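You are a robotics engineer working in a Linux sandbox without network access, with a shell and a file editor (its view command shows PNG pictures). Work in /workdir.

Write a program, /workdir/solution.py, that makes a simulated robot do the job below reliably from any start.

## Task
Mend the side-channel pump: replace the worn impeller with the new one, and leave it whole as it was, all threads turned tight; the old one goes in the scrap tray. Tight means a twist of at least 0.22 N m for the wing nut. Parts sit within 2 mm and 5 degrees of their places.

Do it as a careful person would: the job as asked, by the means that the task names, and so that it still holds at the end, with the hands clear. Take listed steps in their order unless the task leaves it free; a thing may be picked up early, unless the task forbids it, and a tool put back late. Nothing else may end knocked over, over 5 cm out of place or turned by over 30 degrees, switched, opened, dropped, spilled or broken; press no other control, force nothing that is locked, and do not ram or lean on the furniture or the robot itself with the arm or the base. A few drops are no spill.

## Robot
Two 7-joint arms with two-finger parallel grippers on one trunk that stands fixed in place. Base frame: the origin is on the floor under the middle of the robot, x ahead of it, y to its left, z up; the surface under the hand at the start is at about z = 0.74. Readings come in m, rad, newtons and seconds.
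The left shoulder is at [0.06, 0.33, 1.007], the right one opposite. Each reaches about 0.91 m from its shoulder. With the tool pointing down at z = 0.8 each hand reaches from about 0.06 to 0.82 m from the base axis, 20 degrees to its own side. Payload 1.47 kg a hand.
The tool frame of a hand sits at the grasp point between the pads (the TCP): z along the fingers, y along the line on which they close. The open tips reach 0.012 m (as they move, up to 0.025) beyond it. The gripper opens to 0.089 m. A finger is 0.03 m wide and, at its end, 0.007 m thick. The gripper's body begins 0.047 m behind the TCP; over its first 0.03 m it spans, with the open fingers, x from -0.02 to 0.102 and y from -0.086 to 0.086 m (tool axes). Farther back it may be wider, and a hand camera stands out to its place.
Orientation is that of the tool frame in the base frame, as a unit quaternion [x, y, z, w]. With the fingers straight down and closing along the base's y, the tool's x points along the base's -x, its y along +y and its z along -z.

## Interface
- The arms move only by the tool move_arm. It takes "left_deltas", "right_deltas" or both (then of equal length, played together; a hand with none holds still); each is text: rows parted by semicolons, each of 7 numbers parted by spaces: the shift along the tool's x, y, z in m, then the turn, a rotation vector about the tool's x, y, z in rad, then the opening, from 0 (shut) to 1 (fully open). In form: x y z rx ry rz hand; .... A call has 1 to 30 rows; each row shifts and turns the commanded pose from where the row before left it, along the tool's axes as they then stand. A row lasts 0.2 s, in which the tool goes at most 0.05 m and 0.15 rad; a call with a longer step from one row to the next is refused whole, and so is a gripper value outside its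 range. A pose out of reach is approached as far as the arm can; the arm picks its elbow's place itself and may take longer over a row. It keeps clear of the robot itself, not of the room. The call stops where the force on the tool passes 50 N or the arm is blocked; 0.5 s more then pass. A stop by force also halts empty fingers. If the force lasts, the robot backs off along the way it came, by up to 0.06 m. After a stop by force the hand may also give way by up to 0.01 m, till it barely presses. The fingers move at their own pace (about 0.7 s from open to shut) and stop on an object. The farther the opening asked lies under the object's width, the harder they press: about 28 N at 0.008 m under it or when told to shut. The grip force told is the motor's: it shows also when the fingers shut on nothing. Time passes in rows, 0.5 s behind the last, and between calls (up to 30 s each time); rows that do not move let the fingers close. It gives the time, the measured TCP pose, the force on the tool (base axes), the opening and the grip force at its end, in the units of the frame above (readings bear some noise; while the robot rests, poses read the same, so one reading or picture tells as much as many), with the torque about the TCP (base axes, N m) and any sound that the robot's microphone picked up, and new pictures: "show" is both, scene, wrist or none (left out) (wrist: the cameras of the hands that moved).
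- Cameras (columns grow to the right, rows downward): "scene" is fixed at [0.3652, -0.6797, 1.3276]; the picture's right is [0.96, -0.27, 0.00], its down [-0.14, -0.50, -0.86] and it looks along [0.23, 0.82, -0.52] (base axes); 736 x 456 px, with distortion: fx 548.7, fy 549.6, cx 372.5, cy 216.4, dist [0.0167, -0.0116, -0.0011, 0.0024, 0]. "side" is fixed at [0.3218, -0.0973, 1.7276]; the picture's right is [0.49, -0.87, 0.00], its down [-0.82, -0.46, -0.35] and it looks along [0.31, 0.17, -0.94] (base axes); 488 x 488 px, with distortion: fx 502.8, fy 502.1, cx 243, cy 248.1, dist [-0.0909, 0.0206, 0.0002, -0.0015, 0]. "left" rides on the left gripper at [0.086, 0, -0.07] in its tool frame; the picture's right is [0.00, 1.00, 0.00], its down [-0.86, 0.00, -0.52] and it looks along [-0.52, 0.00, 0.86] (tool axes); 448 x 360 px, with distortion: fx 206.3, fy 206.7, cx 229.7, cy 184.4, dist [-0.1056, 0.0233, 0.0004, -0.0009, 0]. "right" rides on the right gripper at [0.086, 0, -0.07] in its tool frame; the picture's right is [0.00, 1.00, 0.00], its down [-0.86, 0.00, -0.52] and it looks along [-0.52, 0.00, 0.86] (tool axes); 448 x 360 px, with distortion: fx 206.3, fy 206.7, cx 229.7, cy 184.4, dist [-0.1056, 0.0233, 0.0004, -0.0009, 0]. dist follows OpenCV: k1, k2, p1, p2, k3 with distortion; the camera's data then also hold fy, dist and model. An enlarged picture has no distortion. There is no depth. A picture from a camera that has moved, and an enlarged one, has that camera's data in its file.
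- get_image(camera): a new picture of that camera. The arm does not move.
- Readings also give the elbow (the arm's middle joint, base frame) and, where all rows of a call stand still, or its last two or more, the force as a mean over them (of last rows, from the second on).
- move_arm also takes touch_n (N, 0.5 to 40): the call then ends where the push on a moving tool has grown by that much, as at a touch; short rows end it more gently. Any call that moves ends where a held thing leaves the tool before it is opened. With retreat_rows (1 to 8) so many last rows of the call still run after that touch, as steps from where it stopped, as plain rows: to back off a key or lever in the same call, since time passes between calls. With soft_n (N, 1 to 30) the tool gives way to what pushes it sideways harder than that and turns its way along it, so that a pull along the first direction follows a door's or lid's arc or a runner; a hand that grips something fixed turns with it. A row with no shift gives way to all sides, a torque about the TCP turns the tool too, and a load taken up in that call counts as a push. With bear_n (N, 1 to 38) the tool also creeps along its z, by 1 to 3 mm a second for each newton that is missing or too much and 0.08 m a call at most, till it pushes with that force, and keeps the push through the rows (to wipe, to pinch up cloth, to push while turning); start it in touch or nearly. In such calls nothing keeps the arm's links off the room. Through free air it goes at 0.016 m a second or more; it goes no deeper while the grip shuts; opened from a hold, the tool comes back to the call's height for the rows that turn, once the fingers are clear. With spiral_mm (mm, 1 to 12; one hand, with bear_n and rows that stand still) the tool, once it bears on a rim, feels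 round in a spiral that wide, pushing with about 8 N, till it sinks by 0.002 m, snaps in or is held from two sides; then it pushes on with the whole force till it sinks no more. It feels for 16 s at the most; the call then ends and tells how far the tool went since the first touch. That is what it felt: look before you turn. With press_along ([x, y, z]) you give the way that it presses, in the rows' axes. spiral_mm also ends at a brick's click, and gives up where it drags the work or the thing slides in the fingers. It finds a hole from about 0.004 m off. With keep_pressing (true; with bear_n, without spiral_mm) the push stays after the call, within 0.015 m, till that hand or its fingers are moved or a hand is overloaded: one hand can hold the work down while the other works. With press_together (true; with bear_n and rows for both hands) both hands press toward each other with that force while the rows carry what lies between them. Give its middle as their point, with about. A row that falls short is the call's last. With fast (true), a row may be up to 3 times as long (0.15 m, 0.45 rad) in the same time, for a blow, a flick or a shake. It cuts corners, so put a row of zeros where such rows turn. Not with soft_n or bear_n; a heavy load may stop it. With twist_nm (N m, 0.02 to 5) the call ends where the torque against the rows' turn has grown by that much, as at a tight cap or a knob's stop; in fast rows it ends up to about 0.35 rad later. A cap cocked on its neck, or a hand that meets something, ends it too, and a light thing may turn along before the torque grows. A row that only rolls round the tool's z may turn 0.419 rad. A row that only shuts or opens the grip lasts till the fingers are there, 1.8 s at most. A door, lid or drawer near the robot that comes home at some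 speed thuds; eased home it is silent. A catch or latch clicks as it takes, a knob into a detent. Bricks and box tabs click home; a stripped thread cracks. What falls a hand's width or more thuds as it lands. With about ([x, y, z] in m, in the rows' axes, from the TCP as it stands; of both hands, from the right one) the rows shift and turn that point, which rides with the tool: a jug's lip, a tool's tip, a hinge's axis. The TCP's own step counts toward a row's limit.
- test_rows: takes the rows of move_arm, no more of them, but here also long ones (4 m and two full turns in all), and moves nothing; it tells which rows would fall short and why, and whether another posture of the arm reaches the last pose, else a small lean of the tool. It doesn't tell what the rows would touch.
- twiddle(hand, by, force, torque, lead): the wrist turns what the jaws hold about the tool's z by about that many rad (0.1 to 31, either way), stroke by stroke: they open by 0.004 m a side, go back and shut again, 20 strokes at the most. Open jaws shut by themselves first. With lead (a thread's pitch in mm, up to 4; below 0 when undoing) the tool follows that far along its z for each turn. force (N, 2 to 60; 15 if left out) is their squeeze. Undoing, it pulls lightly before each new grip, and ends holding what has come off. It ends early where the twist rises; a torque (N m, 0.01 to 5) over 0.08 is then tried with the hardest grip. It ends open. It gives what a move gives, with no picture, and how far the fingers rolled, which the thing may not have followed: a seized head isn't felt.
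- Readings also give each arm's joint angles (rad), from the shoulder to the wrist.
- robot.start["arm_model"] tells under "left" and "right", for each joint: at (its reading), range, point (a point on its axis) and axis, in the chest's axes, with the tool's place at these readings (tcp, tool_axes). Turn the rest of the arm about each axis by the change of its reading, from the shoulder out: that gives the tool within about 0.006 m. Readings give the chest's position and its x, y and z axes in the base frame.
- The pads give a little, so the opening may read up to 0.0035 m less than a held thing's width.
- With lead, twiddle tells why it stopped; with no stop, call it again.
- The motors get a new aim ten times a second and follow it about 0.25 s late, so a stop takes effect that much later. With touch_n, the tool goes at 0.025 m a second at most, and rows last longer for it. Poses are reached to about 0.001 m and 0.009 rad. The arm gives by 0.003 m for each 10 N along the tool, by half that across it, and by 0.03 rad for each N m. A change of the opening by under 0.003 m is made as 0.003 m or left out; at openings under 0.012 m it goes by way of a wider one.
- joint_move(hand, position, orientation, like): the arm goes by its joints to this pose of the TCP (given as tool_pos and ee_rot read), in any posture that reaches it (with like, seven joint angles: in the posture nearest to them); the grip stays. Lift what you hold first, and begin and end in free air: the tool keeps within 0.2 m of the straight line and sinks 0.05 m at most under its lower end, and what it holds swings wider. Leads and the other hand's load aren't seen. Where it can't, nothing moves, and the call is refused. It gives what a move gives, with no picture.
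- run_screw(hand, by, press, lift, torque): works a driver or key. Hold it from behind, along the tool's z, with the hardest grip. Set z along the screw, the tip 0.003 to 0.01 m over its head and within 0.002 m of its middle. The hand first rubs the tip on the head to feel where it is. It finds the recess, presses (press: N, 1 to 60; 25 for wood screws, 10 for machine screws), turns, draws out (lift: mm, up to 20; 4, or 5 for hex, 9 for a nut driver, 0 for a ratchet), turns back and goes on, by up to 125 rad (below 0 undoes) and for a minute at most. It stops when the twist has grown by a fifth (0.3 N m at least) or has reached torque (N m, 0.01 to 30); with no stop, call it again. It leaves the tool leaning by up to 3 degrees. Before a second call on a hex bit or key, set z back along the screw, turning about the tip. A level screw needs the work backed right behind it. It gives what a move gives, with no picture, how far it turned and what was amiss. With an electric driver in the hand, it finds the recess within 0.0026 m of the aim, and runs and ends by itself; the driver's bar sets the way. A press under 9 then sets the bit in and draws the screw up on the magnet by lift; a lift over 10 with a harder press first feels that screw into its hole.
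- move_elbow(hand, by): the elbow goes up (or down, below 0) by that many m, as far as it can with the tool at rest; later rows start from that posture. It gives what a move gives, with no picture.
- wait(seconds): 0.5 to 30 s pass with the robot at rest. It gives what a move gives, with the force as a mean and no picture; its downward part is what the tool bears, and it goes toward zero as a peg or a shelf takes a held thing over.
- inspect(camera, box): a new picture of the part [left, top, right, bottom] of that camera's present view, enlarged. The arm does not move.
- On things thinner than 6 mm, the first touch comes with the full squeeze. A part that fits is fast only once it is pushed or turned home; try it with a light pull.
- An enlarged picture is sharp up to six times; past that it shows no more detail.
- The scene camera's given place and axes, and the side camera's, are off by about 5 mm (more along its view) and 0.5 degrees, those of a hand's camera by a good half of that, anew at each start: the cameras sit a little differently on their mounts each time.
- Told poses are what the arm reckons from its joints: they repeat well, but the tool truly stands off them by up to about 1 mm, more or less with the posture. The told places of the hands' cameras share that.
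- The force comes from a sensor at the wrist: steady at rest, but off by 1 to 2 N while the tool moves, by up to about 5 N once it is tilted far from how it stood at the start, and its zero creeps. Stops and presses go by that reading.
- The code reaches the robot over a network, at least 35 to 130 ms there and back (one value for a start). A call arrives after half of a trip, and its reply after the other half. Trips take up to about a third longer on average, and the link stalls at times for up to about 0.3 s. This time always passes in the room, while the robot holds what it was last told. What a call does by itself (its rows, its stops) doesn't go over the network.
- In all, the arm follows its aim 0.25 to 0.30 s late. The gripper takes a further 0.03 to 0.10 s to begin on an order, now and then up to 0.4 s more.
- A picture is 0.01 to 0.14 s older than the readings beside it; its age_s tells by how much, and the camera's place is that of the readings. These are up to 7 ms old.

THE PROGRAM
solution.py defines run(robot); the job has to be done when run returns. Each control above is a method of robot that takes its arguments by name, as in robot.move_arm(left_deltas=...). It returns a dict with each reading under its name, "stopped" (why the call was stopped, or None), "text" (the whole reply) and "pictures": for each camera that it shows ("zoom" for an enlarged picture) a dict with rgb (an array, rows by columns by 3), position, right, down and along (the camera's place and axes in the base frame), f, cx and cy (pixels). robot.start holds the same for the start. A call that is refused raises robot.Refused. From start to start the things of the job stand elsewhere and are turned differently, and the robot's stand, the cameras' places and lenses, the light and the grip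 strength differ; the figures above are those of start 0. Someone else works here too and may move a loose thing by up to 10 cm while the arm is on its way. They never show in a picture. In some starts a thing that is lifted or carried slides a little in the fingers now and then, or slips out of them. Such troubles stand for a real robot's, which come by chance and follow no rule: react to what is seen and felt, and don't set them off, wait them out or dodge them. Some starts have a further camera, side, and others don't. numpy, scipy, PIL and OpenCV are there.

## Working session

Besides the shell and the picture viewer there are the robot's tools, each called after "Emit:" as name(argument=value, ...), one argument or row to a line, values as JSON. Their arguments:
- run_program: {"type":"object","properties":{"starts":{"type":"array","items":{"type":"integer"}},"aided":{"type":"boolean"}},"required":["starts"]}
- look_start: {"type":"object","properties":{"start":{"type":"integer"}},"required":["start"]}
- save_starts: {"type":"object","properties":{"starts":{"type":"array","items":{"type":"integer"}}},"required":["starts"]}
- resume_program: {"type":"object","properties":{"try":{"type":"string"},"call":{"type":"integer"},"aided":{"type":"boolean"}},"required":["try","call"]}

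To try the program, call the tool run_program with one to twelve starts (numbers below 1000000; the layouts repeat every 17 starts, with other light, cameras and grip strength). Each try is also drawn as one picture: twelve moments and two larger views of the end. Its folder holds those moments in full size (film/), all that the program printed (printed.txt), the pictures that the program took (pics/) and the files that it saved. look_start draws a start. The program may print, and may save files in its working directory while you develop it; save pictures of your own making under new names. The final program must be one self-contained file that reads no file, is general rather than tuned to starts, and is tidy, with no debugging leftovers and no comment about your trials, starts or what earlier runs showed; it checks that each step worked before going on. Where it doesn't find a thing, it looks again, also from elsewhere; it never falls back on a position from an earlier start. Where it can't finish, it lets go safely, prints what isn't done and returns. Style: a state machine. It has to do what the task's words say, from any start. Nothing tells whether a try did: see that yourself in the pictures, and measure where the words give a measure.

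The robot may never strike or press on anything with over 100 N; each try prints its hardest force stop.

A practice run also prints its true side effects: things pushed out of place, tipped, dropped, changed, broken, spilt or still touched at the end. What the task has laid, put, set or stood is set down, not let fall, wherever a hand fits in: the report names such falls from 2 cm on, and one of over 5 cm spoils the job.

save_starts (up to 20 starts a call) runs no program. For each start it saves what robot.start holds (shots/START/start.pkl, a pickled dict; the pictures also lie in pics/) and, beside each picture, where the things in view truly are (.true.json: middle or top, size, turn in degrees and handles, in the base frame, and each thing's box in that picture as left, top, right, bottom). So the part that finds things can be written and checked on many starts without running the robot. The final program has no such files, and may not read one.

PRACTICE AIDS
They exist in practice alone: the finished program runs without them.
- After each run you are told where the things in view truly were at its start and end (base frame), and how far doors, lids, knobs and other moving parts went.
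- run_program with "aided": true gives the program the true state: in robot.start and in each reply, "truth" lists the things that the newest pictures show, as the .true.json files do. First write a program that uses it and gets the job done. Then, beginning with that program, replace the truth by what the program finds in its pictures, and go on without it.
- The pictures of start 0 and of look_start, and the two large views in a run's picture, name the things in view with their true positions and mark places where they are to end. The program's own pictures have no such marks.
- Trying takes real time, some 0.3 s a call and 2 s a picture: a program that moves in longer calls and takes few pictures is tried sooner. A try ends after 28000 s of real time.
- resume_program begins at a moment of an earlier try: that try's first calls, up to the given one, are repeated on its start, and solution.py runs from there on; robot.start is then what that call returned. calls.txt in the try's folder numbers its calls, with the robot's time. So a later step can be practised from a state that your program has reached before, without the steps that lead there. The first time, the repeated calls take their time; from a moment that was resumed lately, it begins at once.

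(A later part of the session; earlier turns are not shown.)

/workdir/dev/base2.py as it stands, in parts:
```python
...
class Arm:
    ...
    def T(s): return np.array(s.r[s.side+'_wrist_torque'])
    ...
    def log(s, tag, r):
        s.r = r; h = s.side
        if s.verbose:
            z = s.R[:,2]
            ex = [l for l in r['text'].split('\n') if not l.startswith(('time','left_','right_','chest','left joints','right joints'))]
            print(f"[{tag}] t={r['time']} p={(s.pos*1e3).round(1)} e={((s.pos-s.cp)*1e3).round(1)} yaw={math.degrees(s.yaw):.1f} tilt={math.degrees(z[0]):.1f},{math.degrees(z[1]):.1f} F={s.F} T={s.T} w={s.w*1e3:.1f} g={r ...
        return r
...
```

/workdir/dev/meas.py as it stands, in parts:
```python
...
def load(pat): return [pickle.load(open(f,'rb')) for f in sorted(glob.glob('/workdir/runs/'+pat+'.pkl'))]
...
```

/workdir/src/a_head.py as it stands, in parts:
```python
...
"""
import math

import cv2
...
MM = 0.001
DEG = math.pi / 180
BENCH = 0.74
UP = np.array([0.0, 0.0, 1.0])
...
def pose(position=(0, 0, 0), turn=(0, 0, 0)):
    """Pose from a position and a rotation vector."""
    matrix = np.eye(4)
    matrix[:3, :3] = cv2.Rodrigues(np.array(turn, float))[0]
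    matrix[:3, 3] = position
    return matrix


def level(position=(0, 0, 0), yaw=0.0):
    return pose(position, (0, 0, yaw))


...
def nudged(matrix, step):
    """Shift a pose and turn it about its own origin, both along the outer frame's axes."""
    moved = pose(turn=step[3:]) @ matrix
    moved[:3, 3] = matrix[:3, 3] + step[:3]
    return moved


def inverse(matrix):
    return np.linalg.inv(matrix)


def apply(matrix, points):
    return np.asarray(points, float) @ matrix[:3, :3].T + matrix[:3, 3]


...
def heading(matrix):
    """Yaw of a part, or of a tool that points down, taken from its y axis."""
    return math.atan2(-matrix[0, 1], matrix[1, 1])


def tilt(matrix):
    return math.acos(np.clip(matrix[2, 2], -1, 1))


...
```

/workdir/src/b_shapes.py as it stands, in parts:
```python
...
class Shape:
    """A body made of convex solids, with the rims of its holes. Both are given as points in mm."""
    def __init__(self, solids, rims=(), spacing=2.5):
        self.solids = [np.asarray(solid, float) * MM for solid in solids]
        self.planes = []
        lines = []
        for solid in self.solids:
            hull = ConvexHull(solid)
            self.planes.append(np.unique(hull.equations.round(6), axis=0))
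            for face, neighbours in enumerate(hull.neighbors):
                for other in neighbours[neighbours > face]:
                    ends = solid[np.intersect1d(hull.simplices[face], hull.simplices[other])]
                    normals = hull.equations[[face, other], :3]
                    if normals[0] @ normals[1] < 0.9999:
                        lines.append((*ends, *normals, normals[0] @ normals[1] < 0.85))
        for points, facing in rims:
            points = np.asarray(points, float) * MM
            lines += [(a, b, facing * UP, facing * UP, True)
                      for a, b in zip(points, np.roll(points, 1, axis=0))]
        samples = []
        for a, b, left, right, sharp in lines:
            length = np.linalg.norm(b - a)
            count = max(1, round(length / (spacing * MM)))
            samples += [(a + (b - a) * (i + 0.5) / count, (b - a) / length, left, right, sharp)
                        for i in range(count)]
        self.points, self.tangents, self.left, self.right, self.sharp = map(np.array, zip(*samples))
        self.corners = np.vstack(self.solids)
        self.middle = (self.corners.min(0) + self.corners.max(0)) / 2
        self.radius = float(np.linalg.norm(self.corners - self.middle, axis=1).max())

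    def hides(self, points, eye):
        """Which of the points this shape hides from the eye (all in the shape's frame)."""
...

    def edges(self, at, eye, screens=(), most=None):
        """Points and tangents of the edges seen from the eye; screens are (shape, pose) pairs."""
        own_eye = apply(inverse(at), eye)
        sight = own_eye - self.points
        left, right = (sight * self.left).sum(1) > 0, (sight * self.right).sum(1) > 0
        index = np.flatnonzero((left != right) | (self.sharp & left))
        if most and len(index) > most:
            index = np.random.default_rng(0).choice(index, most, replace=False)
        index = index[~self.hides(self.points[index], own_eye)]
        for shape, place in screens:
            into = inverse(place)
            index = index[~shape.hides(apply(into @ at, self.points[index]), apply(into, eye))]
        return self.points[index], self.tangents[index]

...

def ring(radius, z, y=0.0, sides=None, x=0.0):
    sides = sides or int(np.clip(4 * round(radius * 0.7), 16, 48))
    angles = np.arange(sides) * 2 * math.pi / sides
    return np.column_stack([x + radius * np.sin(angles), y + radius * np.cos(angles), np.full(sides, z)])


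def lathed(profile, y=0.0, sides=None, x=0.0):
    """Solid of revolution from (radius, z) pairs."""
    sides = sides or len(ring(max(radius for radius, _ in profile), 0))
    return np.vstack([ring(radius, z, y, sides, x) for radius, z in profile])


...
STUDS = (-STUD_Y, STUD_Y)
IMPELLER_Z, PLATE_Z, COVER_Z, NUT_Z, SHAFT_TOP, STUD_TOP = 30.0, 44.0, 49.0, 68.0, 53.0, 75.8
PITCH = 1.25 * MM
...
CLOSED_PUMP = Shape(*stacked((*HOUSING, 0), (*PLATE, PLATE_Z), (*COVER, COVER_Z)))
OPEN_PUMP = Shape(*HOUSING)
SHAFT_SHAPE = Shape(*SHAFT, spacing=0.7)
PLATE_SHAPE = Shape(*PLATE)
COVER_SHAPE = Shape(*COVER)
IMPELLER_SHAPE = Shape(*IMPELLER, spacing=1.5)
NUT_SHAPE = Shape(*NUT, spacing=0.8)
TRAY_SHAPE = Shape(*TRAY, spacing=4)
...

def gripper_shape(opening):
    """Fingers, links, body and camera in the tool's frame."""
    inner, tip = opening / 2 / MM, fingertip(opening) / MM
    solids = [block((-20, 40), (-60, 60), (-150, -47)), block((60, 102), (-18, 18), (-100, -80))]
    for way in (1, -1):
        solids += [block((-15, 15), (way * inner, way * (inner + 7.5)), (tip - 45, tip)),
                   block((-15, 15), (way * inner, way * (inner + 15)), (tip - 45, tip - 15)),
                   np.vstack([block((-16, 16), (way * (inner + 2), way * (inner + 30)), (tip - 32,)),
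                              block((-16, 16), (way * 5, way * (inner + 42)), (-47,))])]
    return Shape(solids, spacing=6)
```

```bash
cd /workdir; cat runs/009_start10/printed.txt | sed -n 2p | cut -c150-; python - <<'E'
import pickle
st=pickle.load(open('/workdir/shots/0/start.pkl','rb'))
print(st.keys()); print(st['text']); print(st['arm_model']['left'])
E
cat runs/008_start10/calls.txt | tail -3; ls -la --time-style=full-iso runs/008_start10 | head -20
```

```text
d in row 7 (left hand): the force on the tool changed by as much as was asked; the commanded pose now lies on the row's line, as far along as the tool got"]
dict_keys(['stopped', 'text', 'time', 'left_tool_pos', 'left_ee_rot', 'left_ft_force', 'left_wrist_torque', 'left_gripper_width', 'left_grasp_force', 'left_joint angles', 'left_elbow', 'right_tool_pos', 'right_ee_rot', 'right_ft_force', 'right_wrist_torque', 'right_gripper_width', 'right_grasp_force', 'right_joint angles', 'right_elbow', 'chest position', 'chest axes', 'pictures', 'arm_model'])
time: 0.0
left_tool_pos: [0.4516, 0.2326, 1.0658]
left_ee_rot: [-0.002, 1.0, 0.002, -0.001]
left_ft_force: [0.0, 0.0, 0.0]
left_wrist_torque: [0.0, 0.0, 0.0]
left_gripper_width: 0.0889
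left_grasp_force: 0.0
left_joint angles: [1.171, -0.377, -0.768, 2.014, -0.264, 1.414, -2.655]
left_elbow: [0.0651, 0.411, 1.293]
right_tool_pos: [0.3695, -0.1303, 1.099]
right_ee_rot: [0.0, 1.0, 0.0, 0.0]
right_ft_force: [0.0, 0.0, 0.0]
right_wrist_torque: [0.0, 0.0, 0.0]
right_gripper_width: 0.0889
right_grasp_force: 0.1
right_joint angles: [1.028, -0.398, -0.358, 2.025, -0.136, 1.492, -2.435]
right_elbow: [0.041, -0.3979, 1.2959]
chest position: [0.0, -0.0001, 1.0069]
chest axes: [[1.0, 0.0004, 0.0], [-0.0004, 1.0, 0.0], [0.0, 0.0, 1.0]]
{'at': [1.17112, -0.37734, -0.76812, 2.01376, -0.26389, 1.41407, -2.65534], 'range': [[-3.05433, 3.05433], [-2.02458, 2.05949], [-3.05433, 3.05433], [-0.05236, 3.15905], [-3.05433, 3.05433], [-1.65806, 3.10669], [-3.05433, 3.05433]], 'point': [[0.06, 0.33, 0.0], [0.06, 0.33, 0.0], [0.018, 0.4294, 0.2724], [0.0652, 0.4113, 0.2863], [0.3847, 0.2668, 0.3057], [0.3847, 0.2668, 0.3057], [0.4519, 0.2318, 0.2085]], 'axis': [[0.0, 0.0, -1.0], [0.9212, 0.3892, 0.0], [0.1434, -0.3394, -0.9297], [0.4112, 0.8749, -0.256], [-0.8748, 0.4577, 0.1591], [0.4638, 0.8859, 0.0016], [0.002, -0.0029, 1.0]], 'slides': [False, False, False, False, False, False, False], 'tcp': [0.4516, 0.2323, 0.0587], 'tool_axes': [[-1.0, -0.0039, 0.002], [-0.0039, 1.0, 0.0029], [-0.002, 0.0029, -1.0]]}
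282 362.8 s move_arm
283 362.8 s get_image
284 362.9 s inspect
total 5640
drwxr-xr-x  4 agent agent    4096 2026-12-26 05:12:21.644878357 +0000 .
drwxr-xr-x 11 agent agent    4096 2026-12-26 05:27:44.528917283 +0000 ..
-rw-r--r--  1 agent agent    5820 1970-01-01 00:00:00.000000000 +0000 calls.txt
drwxr-xr-x  2 agent agent    4096 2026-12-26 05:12:21.604878356 +0000 film
-rw-r--r--  1 agent agent 1565021 1970-01-01 00:00:00.000000000 +0000 film.png
-rw-r--r--  1 agent agent  482983 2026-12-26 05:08:33.013692303 +0000 heldnut213.pkl
-rw-r--r--  1 agent agent  214058 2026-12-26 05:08:33.012868714 +0000 heldnut213.png
-rw-r--r--  1 agent agent  482983 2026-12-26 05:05:38.338436116 +0000 heldnut89.pkl
-rw-r--r--  1 agent agent  195302 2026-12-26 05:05:38.336861346 +0000 heldnut89.png
-rw-r--r--  1 agent agent  482983 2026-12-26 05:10:53.469687675 +0000 in_port plate.pkl
-rw-r--r--  1 agent agent  212271 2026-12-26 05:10:53.468874638 +0000 in_port plate.png
-rw-r--r--  1 agent agent  482983 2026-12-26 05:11:21.789231031 +0000 in_pump cover.pkl
-rw-r--r--  1 agent agent  221901 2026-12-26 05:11:21.784875832 +0000 in_pump cover.png
-rw-r--r--  1 agent agent  482983 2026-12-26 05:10:27.338747435 +0000 in_worn impeller.pkl
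-rw-r--r--  1 agent agent  213496 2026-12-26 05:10:27.336873536 +0000 in_worn impeller.png
-rw-r--r--  1 agent agent  482983 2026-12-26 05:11:51.292877077 +0000 overstud.pkl
-rw-r--r--  1 agent agent  193887 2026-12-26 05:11:51.288877077 +0000 overstud.png
drwxr-xr-x  2 agent agent    4096 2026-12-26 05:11:51.281229375 +0000 pics
-rw-r--r--  1 agent agent    7547 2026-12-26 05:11:50.632877049 +0000 printed.txt
```

```bash
cd /workdir; python - <<'E'
s=open('src/b_shapes.py').read()
s=s.replace('''    def edges(self, at, eye, screens=(), most=None):''','''    def edges(self, at, eye, screens, most=None):''')
s=s.replace('''        for shape, place in screens:
            into = inverse(place)
            index = index[~shape.hides(apply(into @ at, self.points[index]), apply(into, eye))]
        return''','''        index = index[in_sight(apply(at, self.points[index]), eye, screens)]
        return''')
s=s.replace('''        """Points and tangents of the edges seen from the eye; screens are (shape, pose) pairs."""''','''        """Points and tangents of the edges that are seen from the eye."""''')
s=s.replace('''def ring(radius, z, y=0.0, sides=None, x=0.0):''','''def in_sight(points, eye, screens):
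    """Which of the points none of the screens, (shape, pose) pairs, hides from the eye."""
    seen = np.ones(len(points), bool)
    for shape, at in screens:
        seen &= ~shape.hides(apply(inverse(at), points), apply(inverse(at), eye))
    return seen


def ring(radius, z, y=0.0, sides=None):''')
s=s.replace("[x + radius * np.sin(angles)","[radius * np.sin(angles)").replace("def lathed(profile, y=0.0, sides=None, x=0.0):","def lathed(profile, y=0.0, sides=None):").replace("ring(radius, z, y, sides, x) for","ring(radius, z, y, sides) for")
s=s.replace("        self.corners = np.vstack(self.solids)\n","        self.corners = np.vstack(self.solids)\n        self.core = np.vstack([0.4 * solid.mean(0) + 0.6 * solid for solid in self.solids])\n")
s=s.replace("IMPELLER_Z, PLATE_Z, COVER_Z, NUT_Z, SHAFT_TOP, STUD_TOP = 30.0,","IMPELLER_Z, PLATE_Z, COVER_Z, NUT_Z, SHAFT_TOP, STUD_TOP = 30.5,")
s=s.replace("NUT_SHAPE =","BORE_SHAPE = Shape([lathed([(6.1, 27.9), (6.1, 28)], sides=6)], spacing=0.7)\nNUT_SHAPE =")
s=s.replace("def gripper_shape(opening):","@functools.lru_cache(maxsize=None)\ndef gripper_shape(opening):")
open('src/b_shapes.py','w').write(s)
s=open('src/a_head.py').read()
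s=s.replace("import math\n","import enum\nimport functools\nimport math\n")
s=s.replace('''def tilt(matrix):''','''def pointing(position, yaw, lean=(0, 0, 0)):
    """Pose of a tool that points down at this yaw and is then leant by a rotation vector."""
    return pose(position, lean) @ level(yaw=yaw) @ pose(turn=(0, math.pi, 0))


def yaw_and_lean(tool):
    axis = np.cross(-UP, tool[:3, 2])
    lean = axis * math.atan2(np.linalg.norm(axis), -tool[2, 2]) / max(np.linalg.norm(axis), 1e-9)
    return heading(pose(turn=-lean) @ tool), lean


def tilt(matrix):''')
open('src/a_head.py','w').write(s)
E
cat > src/c_view.py <<'E'
# ---------------------------------------------------------------- pictures and fitting

# Leeway of a fit: the spread that is expected of the three shifts and the three turns.
STANDING = (20 * MM, 20 * MM, 0.1 * MM, 0.1 * DEG, 0.1 * DEG, 20 * DEG)
LOOSE = (20 * MM, 20 * MM, 10 * MM, 10 * DEG, 10 * DEG, 20 * DEG)
ON_STUD = (0.1 * MM, 0.1 * MM, 5 * MM, 0.1 * DEG, 0.1 * DEG, 20 * DEG)
IN_JAWS = (1.5 * MM, 0.7 * MM, 2 * MM, 0.5 * DEG, 3 * DEG, 3 * DEG)
MOUNT = (3 * MM,) * 3 + (0.4 * DEG,) * 3
GOOD_MATCH = 0.45


class View:
    """A picture with its camera's pose and the things that stand in its way."""

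    def __init__(self, picture, mount, screens, bench_tint=0.0):
        self.rgb = picture["rgb"]
        self.size = np.array(self.rgb.shape[1::-1])
        self.focal = np.array([picture["f"], picture.get("fy", picture["f"])])
        self.centre = np.array([picture["cx"], picture["cy"]])
        self.told = pose(picture["position"])
        self.told[:3, :3] = np.column_stack([picture["right"], picture["down"], picture["along"]])
        self.screens = screens
        self.tone = cv2.GaussianBlur(np.sqrt(self.rgb.astype(np.float32) + 4), (0, 0), 0.8)
        self.faint = max(0.12, 2.2 * float(np.median(np.linalg.norm(np.diff(self.tone, axis=0), axis=2))))
        self.tint = 2 * np.log(self.tone[..., ::2] / self.tone[..., 1:2]) - bench_tint
        self.remount(mount)

    def remount(self, mount):
        """Correct the camera's told pose by a shift and a turn in its own axes."""
        self.camera = self.told @ pose(mount[:3], mount[3:])
        self.eye = self.camera[:3, 3]

    def project(self, points):
        seen = (np.atleast_2d(points) - self.eye) @ self.camera[:3, :3]
        return self.centre + self.focal * seen[:, :2] / np.maximum(seen[:, 2:], 1e-3)

    def on_plane(self, pixel, z):
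        """The point at height z that a pixel shows."""
        ray = self.camera[:3, :3] @ [*((pixel - self.centre) / self.focal), 1]
        return self.eye + ray * (z - self.eye[2]) / min(ray[2], -0.05)

    def inside(self, pixels):
        return ((pixels >= 2) & (pixels < self.size - 3)).all(-1)

    def scale(self, point):
        """Pixels per metre at a point."""
        return self.focal[0] / max(0.01, (point - self.eye) @ self.camera[:3, 2])

    def tints_at(self, points):
        """Red and blue against green, less the bench's, at those points that are in the picture."""
        pixels = self.project(points)
        columns, rows = np.round(pixels[self.inside(pixels) & in_sight(points, self.eye, self.screens)]).T
        return self.tint[rows.astype(int), columns.astype(int)]

    def shows_bare_bench(self, points):
        tints = self.tints_at(points)
        return len(tints) == len(points) and np.linalg.norm(tints, axis=1).max() < 0.16

    def patches(self, thing):
        """Pixels in the middle of the patches that have the thing's colour, the clearest first."""
        mask = thing.has_tint(self.tint).astype(np.float32)
        width = 0.5 * thing.shape.radius * self.scale(self.on_plane(self.centre, BENCH))
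        response = cv2.GaussianBlur(mask, (0, 0), width) - cv2.GaussianBlur(mask, (0, 0), 2.5 * width)
        peaks = (response == cv2.dilate(response, np.ones((round(3 * width),) * 2))) & (response > 0.03)
        return np.argwhere(peaks)[np.argsort(-response[peaks])][:, ::-1]

    def outline(self, shape, at, most=None):
        """The shape's edge points in this picture: own coordinates, pixels, normals in the picture."""
        points, tangents = shape.edges(at, self.eye, self.screens, most)
        pixels = self.project(apply(at, points))
        along = self.project(apply(at, points + 1e-4 * tangents)) - pixels
        normals = along[:, ::-1] * (1, -1) / (np.linalg.norm(along, axis=1, keepdims=True) + 1e-9)
        inside = self.inside(pixels)
        return points[inside], pixels[inside], normals[inside]

    def nearest_edges(self, pixels, normals, reach):
        """Offset to the best edge across each normal, and how clear that edge is (0 to 1)."""
        if not len(pixels):
            return np.zeros(0), np.zeros(0)
        offsets = np.arange(-reach - 0.25, reach + 0.26, 0.25)
        grid = pixels[:, None] + normals[:, None] * offsets[:, None]

        def slope(way):
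            ahead, behind = (cv2.remap(self.tone, (grid + half * way[:, None]).astype(np.float32), None,
                                       cv2.INTER_LINEAR, borderMode=cv2.BORDER_REPLICATE) for half in (0.5, -0.5))
            return np.linalg.norm(ahead - behind, axis=2)

        across, along = slope(normals), slope(normals[:, ::-1] * (1, -1))
        peak = (across[:, 1:-1] >= across[:, 2:]) & (across[:, 1:-1] > across[:, :-2])
        strength = (across * np.clip(2 - 3.5 * along / (across + 1e-6), 0, 1))[:, 1:-1] * peak
        best = (np.sqrt(strength) * np.exp(-(offsets[1:-1] / reach) ** 2)).argmax(1)
        index = np.arange(len(best)), best + 1
        aligned = np.clip(2 - 3.5 * along[index] / (across[index] + 1e-6), 0, 1)
        return offsets[best + 1], np.clip(strength[index[0], best] / self.faint - 0.6, 0, 1) * aligned

    def match(self, shape, at):
        """The share of the shape's visible edges that the picture shows."""
        _, pixels, normals = self.outline(shape, at)
        if len(pixels) < 25:
            return 0.0
        slack = max(1.0, 0.3 * MM * self.scale(at[:3, 3]))
        offsets, clear = self.nearest_edges(pixels, normals, 2 * slack)
        return float(np.mean(clear * np.exp(-0.5 * (offsets / slack) ** 2)))

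    def likeness(self, thing, at):
        """The match of a thing's edges, or zero if what lies there has another colour."""
        tints = self.tints_at(apply(at, thing.shape.core))
        return self.match(thing.shape, at) if len(tints) and thing.has_tint(tints).mean() > 0.3 else 0.0

    def sweep(self, shape, guesses, span, keep=3):
        """Slide each guessed pose over the picture, up to `span` away, and return the best places."""
        scale = self.scale(apply(guesses[0], shape.middle))
        shrink = min(1.0, 45 / (shape.radius * scale))
        small = cv2.resize(self.tone, None, fx=shrink, fy=shrink, interpolation=cv2.INTER_AREA)
        across, down = (cv2.Sobel(small, cv2.CV_32F, *order) / 8 for order in ((1, 0), (0, 1)))
        xx, yy, xy = (across ** 2).sum(2), (down ** 2).sum(2), (across * down).sum(2)
        strength, direction = np.sqrt(xx + yy), 0.5 * np.arctan2(2 * xy, xx - yy)
        clear = np.clip(strength / max(0.15, 3 * float(np.median(strength))) - 0.3, 0, 1)
        reach, bins = max(2, round(span * scale * shrink)), 12
        maps = [cv2.dilate(clear * np.cos(direction - k * math.pi / bins) ** 8, np.ones((3, 3)))
                for k in range(bins)]
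        maps = [np.pad(cv2.GaussianBlur(response, (0, 0), 0.8), reach + 1) for response in maps]
        found = []
        for guess in guesses:
            _, pixels, normals = self.outline(shape, guess, most=350)
            total = np.zeros((2 * reach + 1, 2 * reach + 1), np.float32)
            kinds = np.round(np.arctan2(normals[:, 1], normals[:, 0]) * bins / math.pi).astype(int) % bins
            for (u, v), kind in zip(np.round((pixels + 0.5) * shrink + 0.5).astype(int), kinds):
                total += maps[kind][v:v + 2 * reach + 1, u:u + 2 * reach + 1]
            _, best, _, peak = cv2.minMaxLoc(total)
            old = apply(guess, shape.middle)
            new = self.on_plane(self.project(old)[0] + (np.array(peak) - reach) / shrink, old[2])
            found.append((best / (len(pixels) + 10), pose(new - old) @ guess))
        return [at for _, at in sorted(found, key=lambda pair: -pair[0])[:keep]]

    def best_fit(self, shape, guesses, span, leeway):
        fits = [fit([self], shape, guess, leeway) for guess in self.sweep(shape, guesses, span)]
        return max(fits, key=lambda at: self.match(shape, at))


def edge_pairs(view, shape, at, reach):
    """Points of the shape's edges, with the pixel, the normal and the weight of each one's match."""
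    points, pixels, normals = view.outline(shape, at)
    offsets, clear = view.nearest_edges(pixels, normals, reach)
    return view, points, pixels + normals * offsets[:, None], normals, np.sqrt(clear)


def solve(placed, x, pairs, noise):
    """The x, in units of its leeway, at which the pose placed(x) agrees best with the edge pairs."""
    weights = np.concatenate([pair[4] for pair in pairs])

    def errors(x):
        at = placed(x)
        misses = np.concatenate([((view.project(apply(at, points)) - pixels) * normals).sum(1)
                                 for view, points, pixels, normals, _ in pairs])
        return np.concatenate([0.3 * weights * np.sign(misses) * np.sqrt(np.log1p((misses / noise) ** 2)), x])

    return least_squares(errors, x, method="lm", ftol=1e-4, max_nfev=12 * len(x)).x


def fit(views, shape, at, leeway, frame=np.eye(4), reaches=(8, 5, 3, 2, 1.5)):
    """Move a pose, within a leeway along the frame's axes, until the shape's edges lie on the pictures'."""
    start, x = inverse(frame) @ at, np.zeros(6)

    def placed(x):
        return frame @ nudged(start, x * leeway)

    for reach in reaches:
        x = solve(placed, x, [edge_pairs(view, shape, placed(x), reach) for view in views], 0.35 * reach)
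    return placed(x)


def fit_mount(views, shape, poses):
    """The camera's mount, and the pose of a standing shape, from where each view alone puts it."""
    x = np.zeros(12)

    def placed(x):
        for view in views:
            view.remount(x[6:] * MOUNT)
        return nudged(poses[0], x[:6] * STANDING)

    pairs = [edge_pairs(view, shape, at, 2) for view, at in zip(views, poses)]
    for noise in (20, 4):
        x = solve(placed, x, pairs, noise)
    for reach in (4, 3, 2, 1.5, 1.5):
        x = solve(placed, x, [edge_pairs(view, shape, placed(x), reach) for view in views], 0.35 * reach)
    return x[6:] * MOUNT, placed(x)


E
cat > dev/off.py <<'E'
import pickle, glob, sys, time, os
os.environ['OMP_NUM_THREADS']='1'
src=''.join(open(f'/workdir/src/{n}.py').read() for n in (os.environ.get('SRC') or 'a_head b_shapes c_view').split())
exec(src)
np.set_printoptions(precision=2, suppress=True, linewidth=160)
def lv(pat, mount=np.zeros(6)):
    out=[]
    for f in sorted(glob.glob('/workdir/runs/'+pat+'.pkl')):
        p=pickle.load(open(f,'rb')); T=np.eye(4); T[:3,:3]=p['R']; T[:3,3]=p['tcp']
        v=View(p,p.get('mount',mount),[(gripper_shape(round(p['w'],3)),T)],p.get('bench',np.array([-.26,-.1]))); v.name=f; v.tool=T; v.truth=p.get('truth'); v.p=p; out.append(v)
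    return out
def draw(v, items, s=1, gain=1.0):
    im=cv2.resize(np.clip(v.rgb[...,::-1]*gain,0,255).astype(np.uint8),None,fx=s,fy=s,interpolation=cv2.INTER_CUBIC)
    for shape,at in items:
        _,px,_=v.outline(shape,at)
        for u in px:
            a,b=int(round((u[0]+.5)*s-.5)),int(round((u[1]+.5)*s-.5)); im[b:b+2,a:a+2]=(255,0,255)
    return im
def sheet(ims, cols, path='/workdir/tmp/m.png'):
    h=max(i.shape[0] for i in ims); w=max(i.shape[1] for i in ims); W=np.zeros((h*((len(ims)+cols-1)//cols),w*cols,3),np.uint8)
    for k,i in enumerate(ims): W[(k//cols)*h:(k//cols)*h+i.shape[0],(k%cols)*w:(k%cols)*w+i.shape[1]]=i
    cv2.imwrite(path,W)
def fmt(at): return f'{at[:3,3]*1e3} yaw {heading(at)/DEG:.1f} tilt {tilt(at)/DEG:.1f}'
E
cat > dev/t1.py <<'E'
import sys; sys.path.insert(0,'/workdir/dev')
from off import *
def turns(p,period,step=6): return [level(p,a*DEG) for a in range(0,period,step)]
vs=lv('006_start0/pump_890_*'); t0=time.time()
ps=[v.best_fit(CLOSED_PUMP,turns((.625,.145,.74),360),.02,STANDING) for v in vs]
print(time.time()-t0,[(fmt(p),round(v.match(CLOSED_PUMP,p),2)) for v,p in zip(vs,ps)])
m,at=fit_mount(vs,CLOSED_PUMP,ps); print(time.time()-t0,m*1e3,fmt(at),[round(v.match(CLOSED_PUMP,at),2) for v in vs])
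vs=lv('007_start0/new_*'); ps=[v.best_fit(IMPELLER_SHAPE,turns((.6,-.05,.74),60),.02,STANDING) for v in vs]
print([(fmt(p),round(v.match(IMPELLER_SHAPE,p),2),round(v.match(BORE_SHAPE,p),2),round(v.match(BORE_SHAPE,p@level(yaw=30*DEG)),2)) for v,p in zip(vs,ps)])
ims=[]
for pat,sh,p,per in (('006_start0/pump_890_30',COVER_SHAPE,(.62,.15,.789),180),('006_start0/cover_880_*',COVER_SHAPE,(.62,.15,.789),180),('006_start0/plate_870_*',PLATE_SHAPE,(.62,.15,.784),180),('007_start0/worn_870_*',IMPELLER_SHAPE,(.62,.15,.7705),60),
   ('007_start0/empty_860_*',OPEN_PUMP,(.62,.15,.74),360),('007_start0/empty_860_*',SHAFT_SHAPE,(.62,.15,.74),60),('007_start0/shaft',SHAFT_SHAPE,(.62,.15,.74),60),('007_start0/nut_820_*',NUT_SHAPE,(.47,.03,.74),180),('007_start0/tray',TRAY_SHAPE,(.64,-.2,.74),180),
   ('006_start0/pump_890_30',NUT_SHAPE,(.62,.212,.808),180),('006_start0/pump_890_30',NUT_SHAPE,(.62,.15,.808),180),('006_start0/pump_890_30',IMPELLER_SHAPE,(.62,.15,.77),60),('006_start0/pump_890_30',PLATE_SHAPE,(.62,.15,.784),180),('007_start0/empty_860_30',PLATE_SHAPE,(.62,.15,.784),180),('007_start0/empty_860_30',NUT_SHAPE,(.62,.15,.77),180)):
    print(pat)
    for v in lv(pat,m):
        t0=time.time(); a=v.best_fit(sh,turns(p,per),.02,LOOSE); print('   ',fmt(a),round(v.match(sh,a),2),round(time.time()-t0,1))
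    ims.append(draw(v,[(sh,a)]))
for pat,sh,z,yaw in (('006_start0/cover_held',COVER_SHAPE,.051,0),('007_start0/plate_held',PLATE_SHAPE,.031,0),('007_start0/worn_held',IMPELLER_SHAPE,.0405,0),('008_start10/heldnut*',NUT_SHAPE,.027,90),('008_start10/overstud',NUT_SHAPE,.027,90)):
    for v in lv(pat,m):
        g=level(v.tool[:3,3]-(0,0,z),yaw*DEG); a=fit([v],sh,v.sweep(sh,[g],.006)[0],IN_JAWS,v.tool); r=inverse(v.tool)@a; print(pat,r[:3,3]*1e3,fmt(a),round(v.match(sh,a),2),round(v.match(BORE_SHAPE,a),2),round(v.match(BORE_SHAPE,a@level(yaw=30*DEG)),2)); 
    ims.append(draw(v,[(sh,a)]))
sheet(ims,5)
E
python dev/t1.py
```

```text
3.4383504390716553 [('[620.74 152.46 739.86] yaw 0.0 tilt 0.0', 0.65), ('[617.65 152.97 739.88] yaw 0.0 tilt 0.0', 0.68), ('[619.15 149.43 739.94] yaw -0.5 tilt 0.0', 0.52), ('[616.68 150.27 739.9 ] yaw 0.2 tilt 0.1', 0.62)]
4.5300328731536865 [ 1.85 -0.69 -1.38 -1.32  0.78  2.19] [618.68 151.43 739.86] yaw -0.0 tilt 0.2 [0.7, 0.71, 0.68, 0.66]
[('[598.36 -48.42 740.06] yaw 9.6 tilt 0.0', 0.69, 0.66, 0.14), ('[591.82 -47.55 740.05] yaw 9.5 tilt 0.0', 0.64, 0.58, 0.1), ('[598.1  -42.69 740.08] yaw 9.5 tilt 0.0', 0.76, 0.53, 0.12), ('[593.05 -41.23 740.06] yaw 9.6 tilt 0.0', 0.67, 0.77, 0.18)]
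006_start0/pump_890_30
    [618.78 151.48 788.62] yaw -0.0 tilt 0.3 0.65 0.3
006_start0/cover_880_*
    [618.81 151.27 788.84] yaw -0.2 tilt 0.4 0.77 0.3
    [618.92 151.3  789.36] yaw -0.1 tilt 0.2 0.77 0.3
    [618.76 151.32 788.9 ] yaw -0.1 tilt 0.3 0.75 0.3
    [618.77 151.45 789.11] yaw -0.1 tilt 0.1 0.75 0.3
006_start0/plate_870_*
    [618.81 151.87 782.84] yaw 179.7 tilt 0.6 0.75 0.2
    [618.46 151.49 783.67] yaw 179.7 tilt 0.5 0.82 0.2
    [618.94 151.08 783.48] yaw 0.0 tilt 0.3 0.76 0.3
    [618.74 151.4  783.61] yaw 179.9 tilt 0.1 0.78 0.2
007_start0/worn_870_*
    [618.8  151.64 769.92] yaw -0.2 tilt 0.6 0.66 0.3
    [618.45 151.41 770.13] yaw -0.1 tilt 0.5 0.59 0.3
    [619.13 151.02 770.01] yaw -0.1 tilt 0.3 0.59 0.3
    [618.72 150.99 770.28] yaw -0.1 tilt 0.2 0.59 0.3
007_start0/empty_860_*
    [618.66 151.18 739.92] yaw -0.2 tilt 0.4 0.82 0.4
    [618.88 151.57 740.  ] yaw -0.0 tilt 0.3 0.82 0.4
    [618.69 151.22 739.88] yaw -0.0 tilt 0.3 0.79 0.4
    [618.7  151.55 739.71] yaw -0.2 tilt 0.1 0.81 0.4
007_start0/empty_860_*
    [618.48 153.08 737.97] yaw 59.2 tilt 1.1 0.73 0.3
    [617.56 151.31 739.47] yaw -0.7 tilt 1.4 0.79 0.3
    [619.8  151.39 739.78] yaw -0.1 tilt 1.2 0.84 0.3
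    [618.71 150.93 740.97] yaw -1.8 tilt 1.4 0.79 0.3
007_start0/shaft
    [619.83 151.75 740.09] yaw 60.0 tilt 1.2 0.95 0.2
007_start0/nut_820_*
    [468.64  28.89 741.34] yaw 89.7 tilt 0.2 0.79 0.2
    [468.29  30.03 740.86] yaw 89.7 tilt 0.2 0.8 0.2
    [468.39  29.42 740.47] yaw 89.7 tilt 0.1 0.85 0.2
007_start0/tray
    [ 643.9  -196.66  739.18] yaw 179.5 tilt 1.4 0.68 0.2
006_start0/pump_890_30
    [618.03 212.54 808.8 ] yaw 89.4 tilt 0.3 0.72 0.3
006_start0/pump_890_30
    [627.02 158.71 806.16] yaw 36.6 tilt 4.6 0.24 0.3
006_start0/pump_890_30
    [634.86 159.28 773.69] yaw 13.1 tilt 3.2 0.14 0.3
006_start0/pump_890_30
    [620.46 152.14 788.93] yaw -0.7 tilt 1.2 0.44 0.2
007_start0/empty_860_30
    [616.45 150.64 781.24] yaw -0.7 tilt 0.2 0.3 0.3
007_start0/empty_860_30
    [631.4  151.68 758.84] yaw 4.1 tilt 1.4 0.23 0.4
006_start0/cover_held [ 1.17  0.23 51.  ] [618.69 150.41 838.8 ] yaw -0.2 tilt 0.1 0.75 0.06 0.08
007_start0/plate_held [ 0.82  0.32 31.82] [618.81 150.02 833.08] yaw -0.2 tilt 0.2 0.74 0.04 0.01
007_start0/worn_held [ 0.24  0.72 40.12] [619.58 150.53 820.08] yaw -0.2 tilt 0.2 0.62 0.56 0.21
008_start10/heldnut* [ 4.93  2.66 26.45] [621.56 218.36 838.65] yaw 87.7 tilt 0.4 0.81 0.04 0.04
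008_start10/heldnut* [ 3.81  2.43 26.71] [621.39  93.92 838.9 ] yaw 88.1 tilt 0.2 0.83 0.03 0.03
008_start10/overstud [ 3.79  2.49 27.21] [621.64  92.52 820.69] yaw 87.9 tilt 0.2 0.82 0.12 0.12
```

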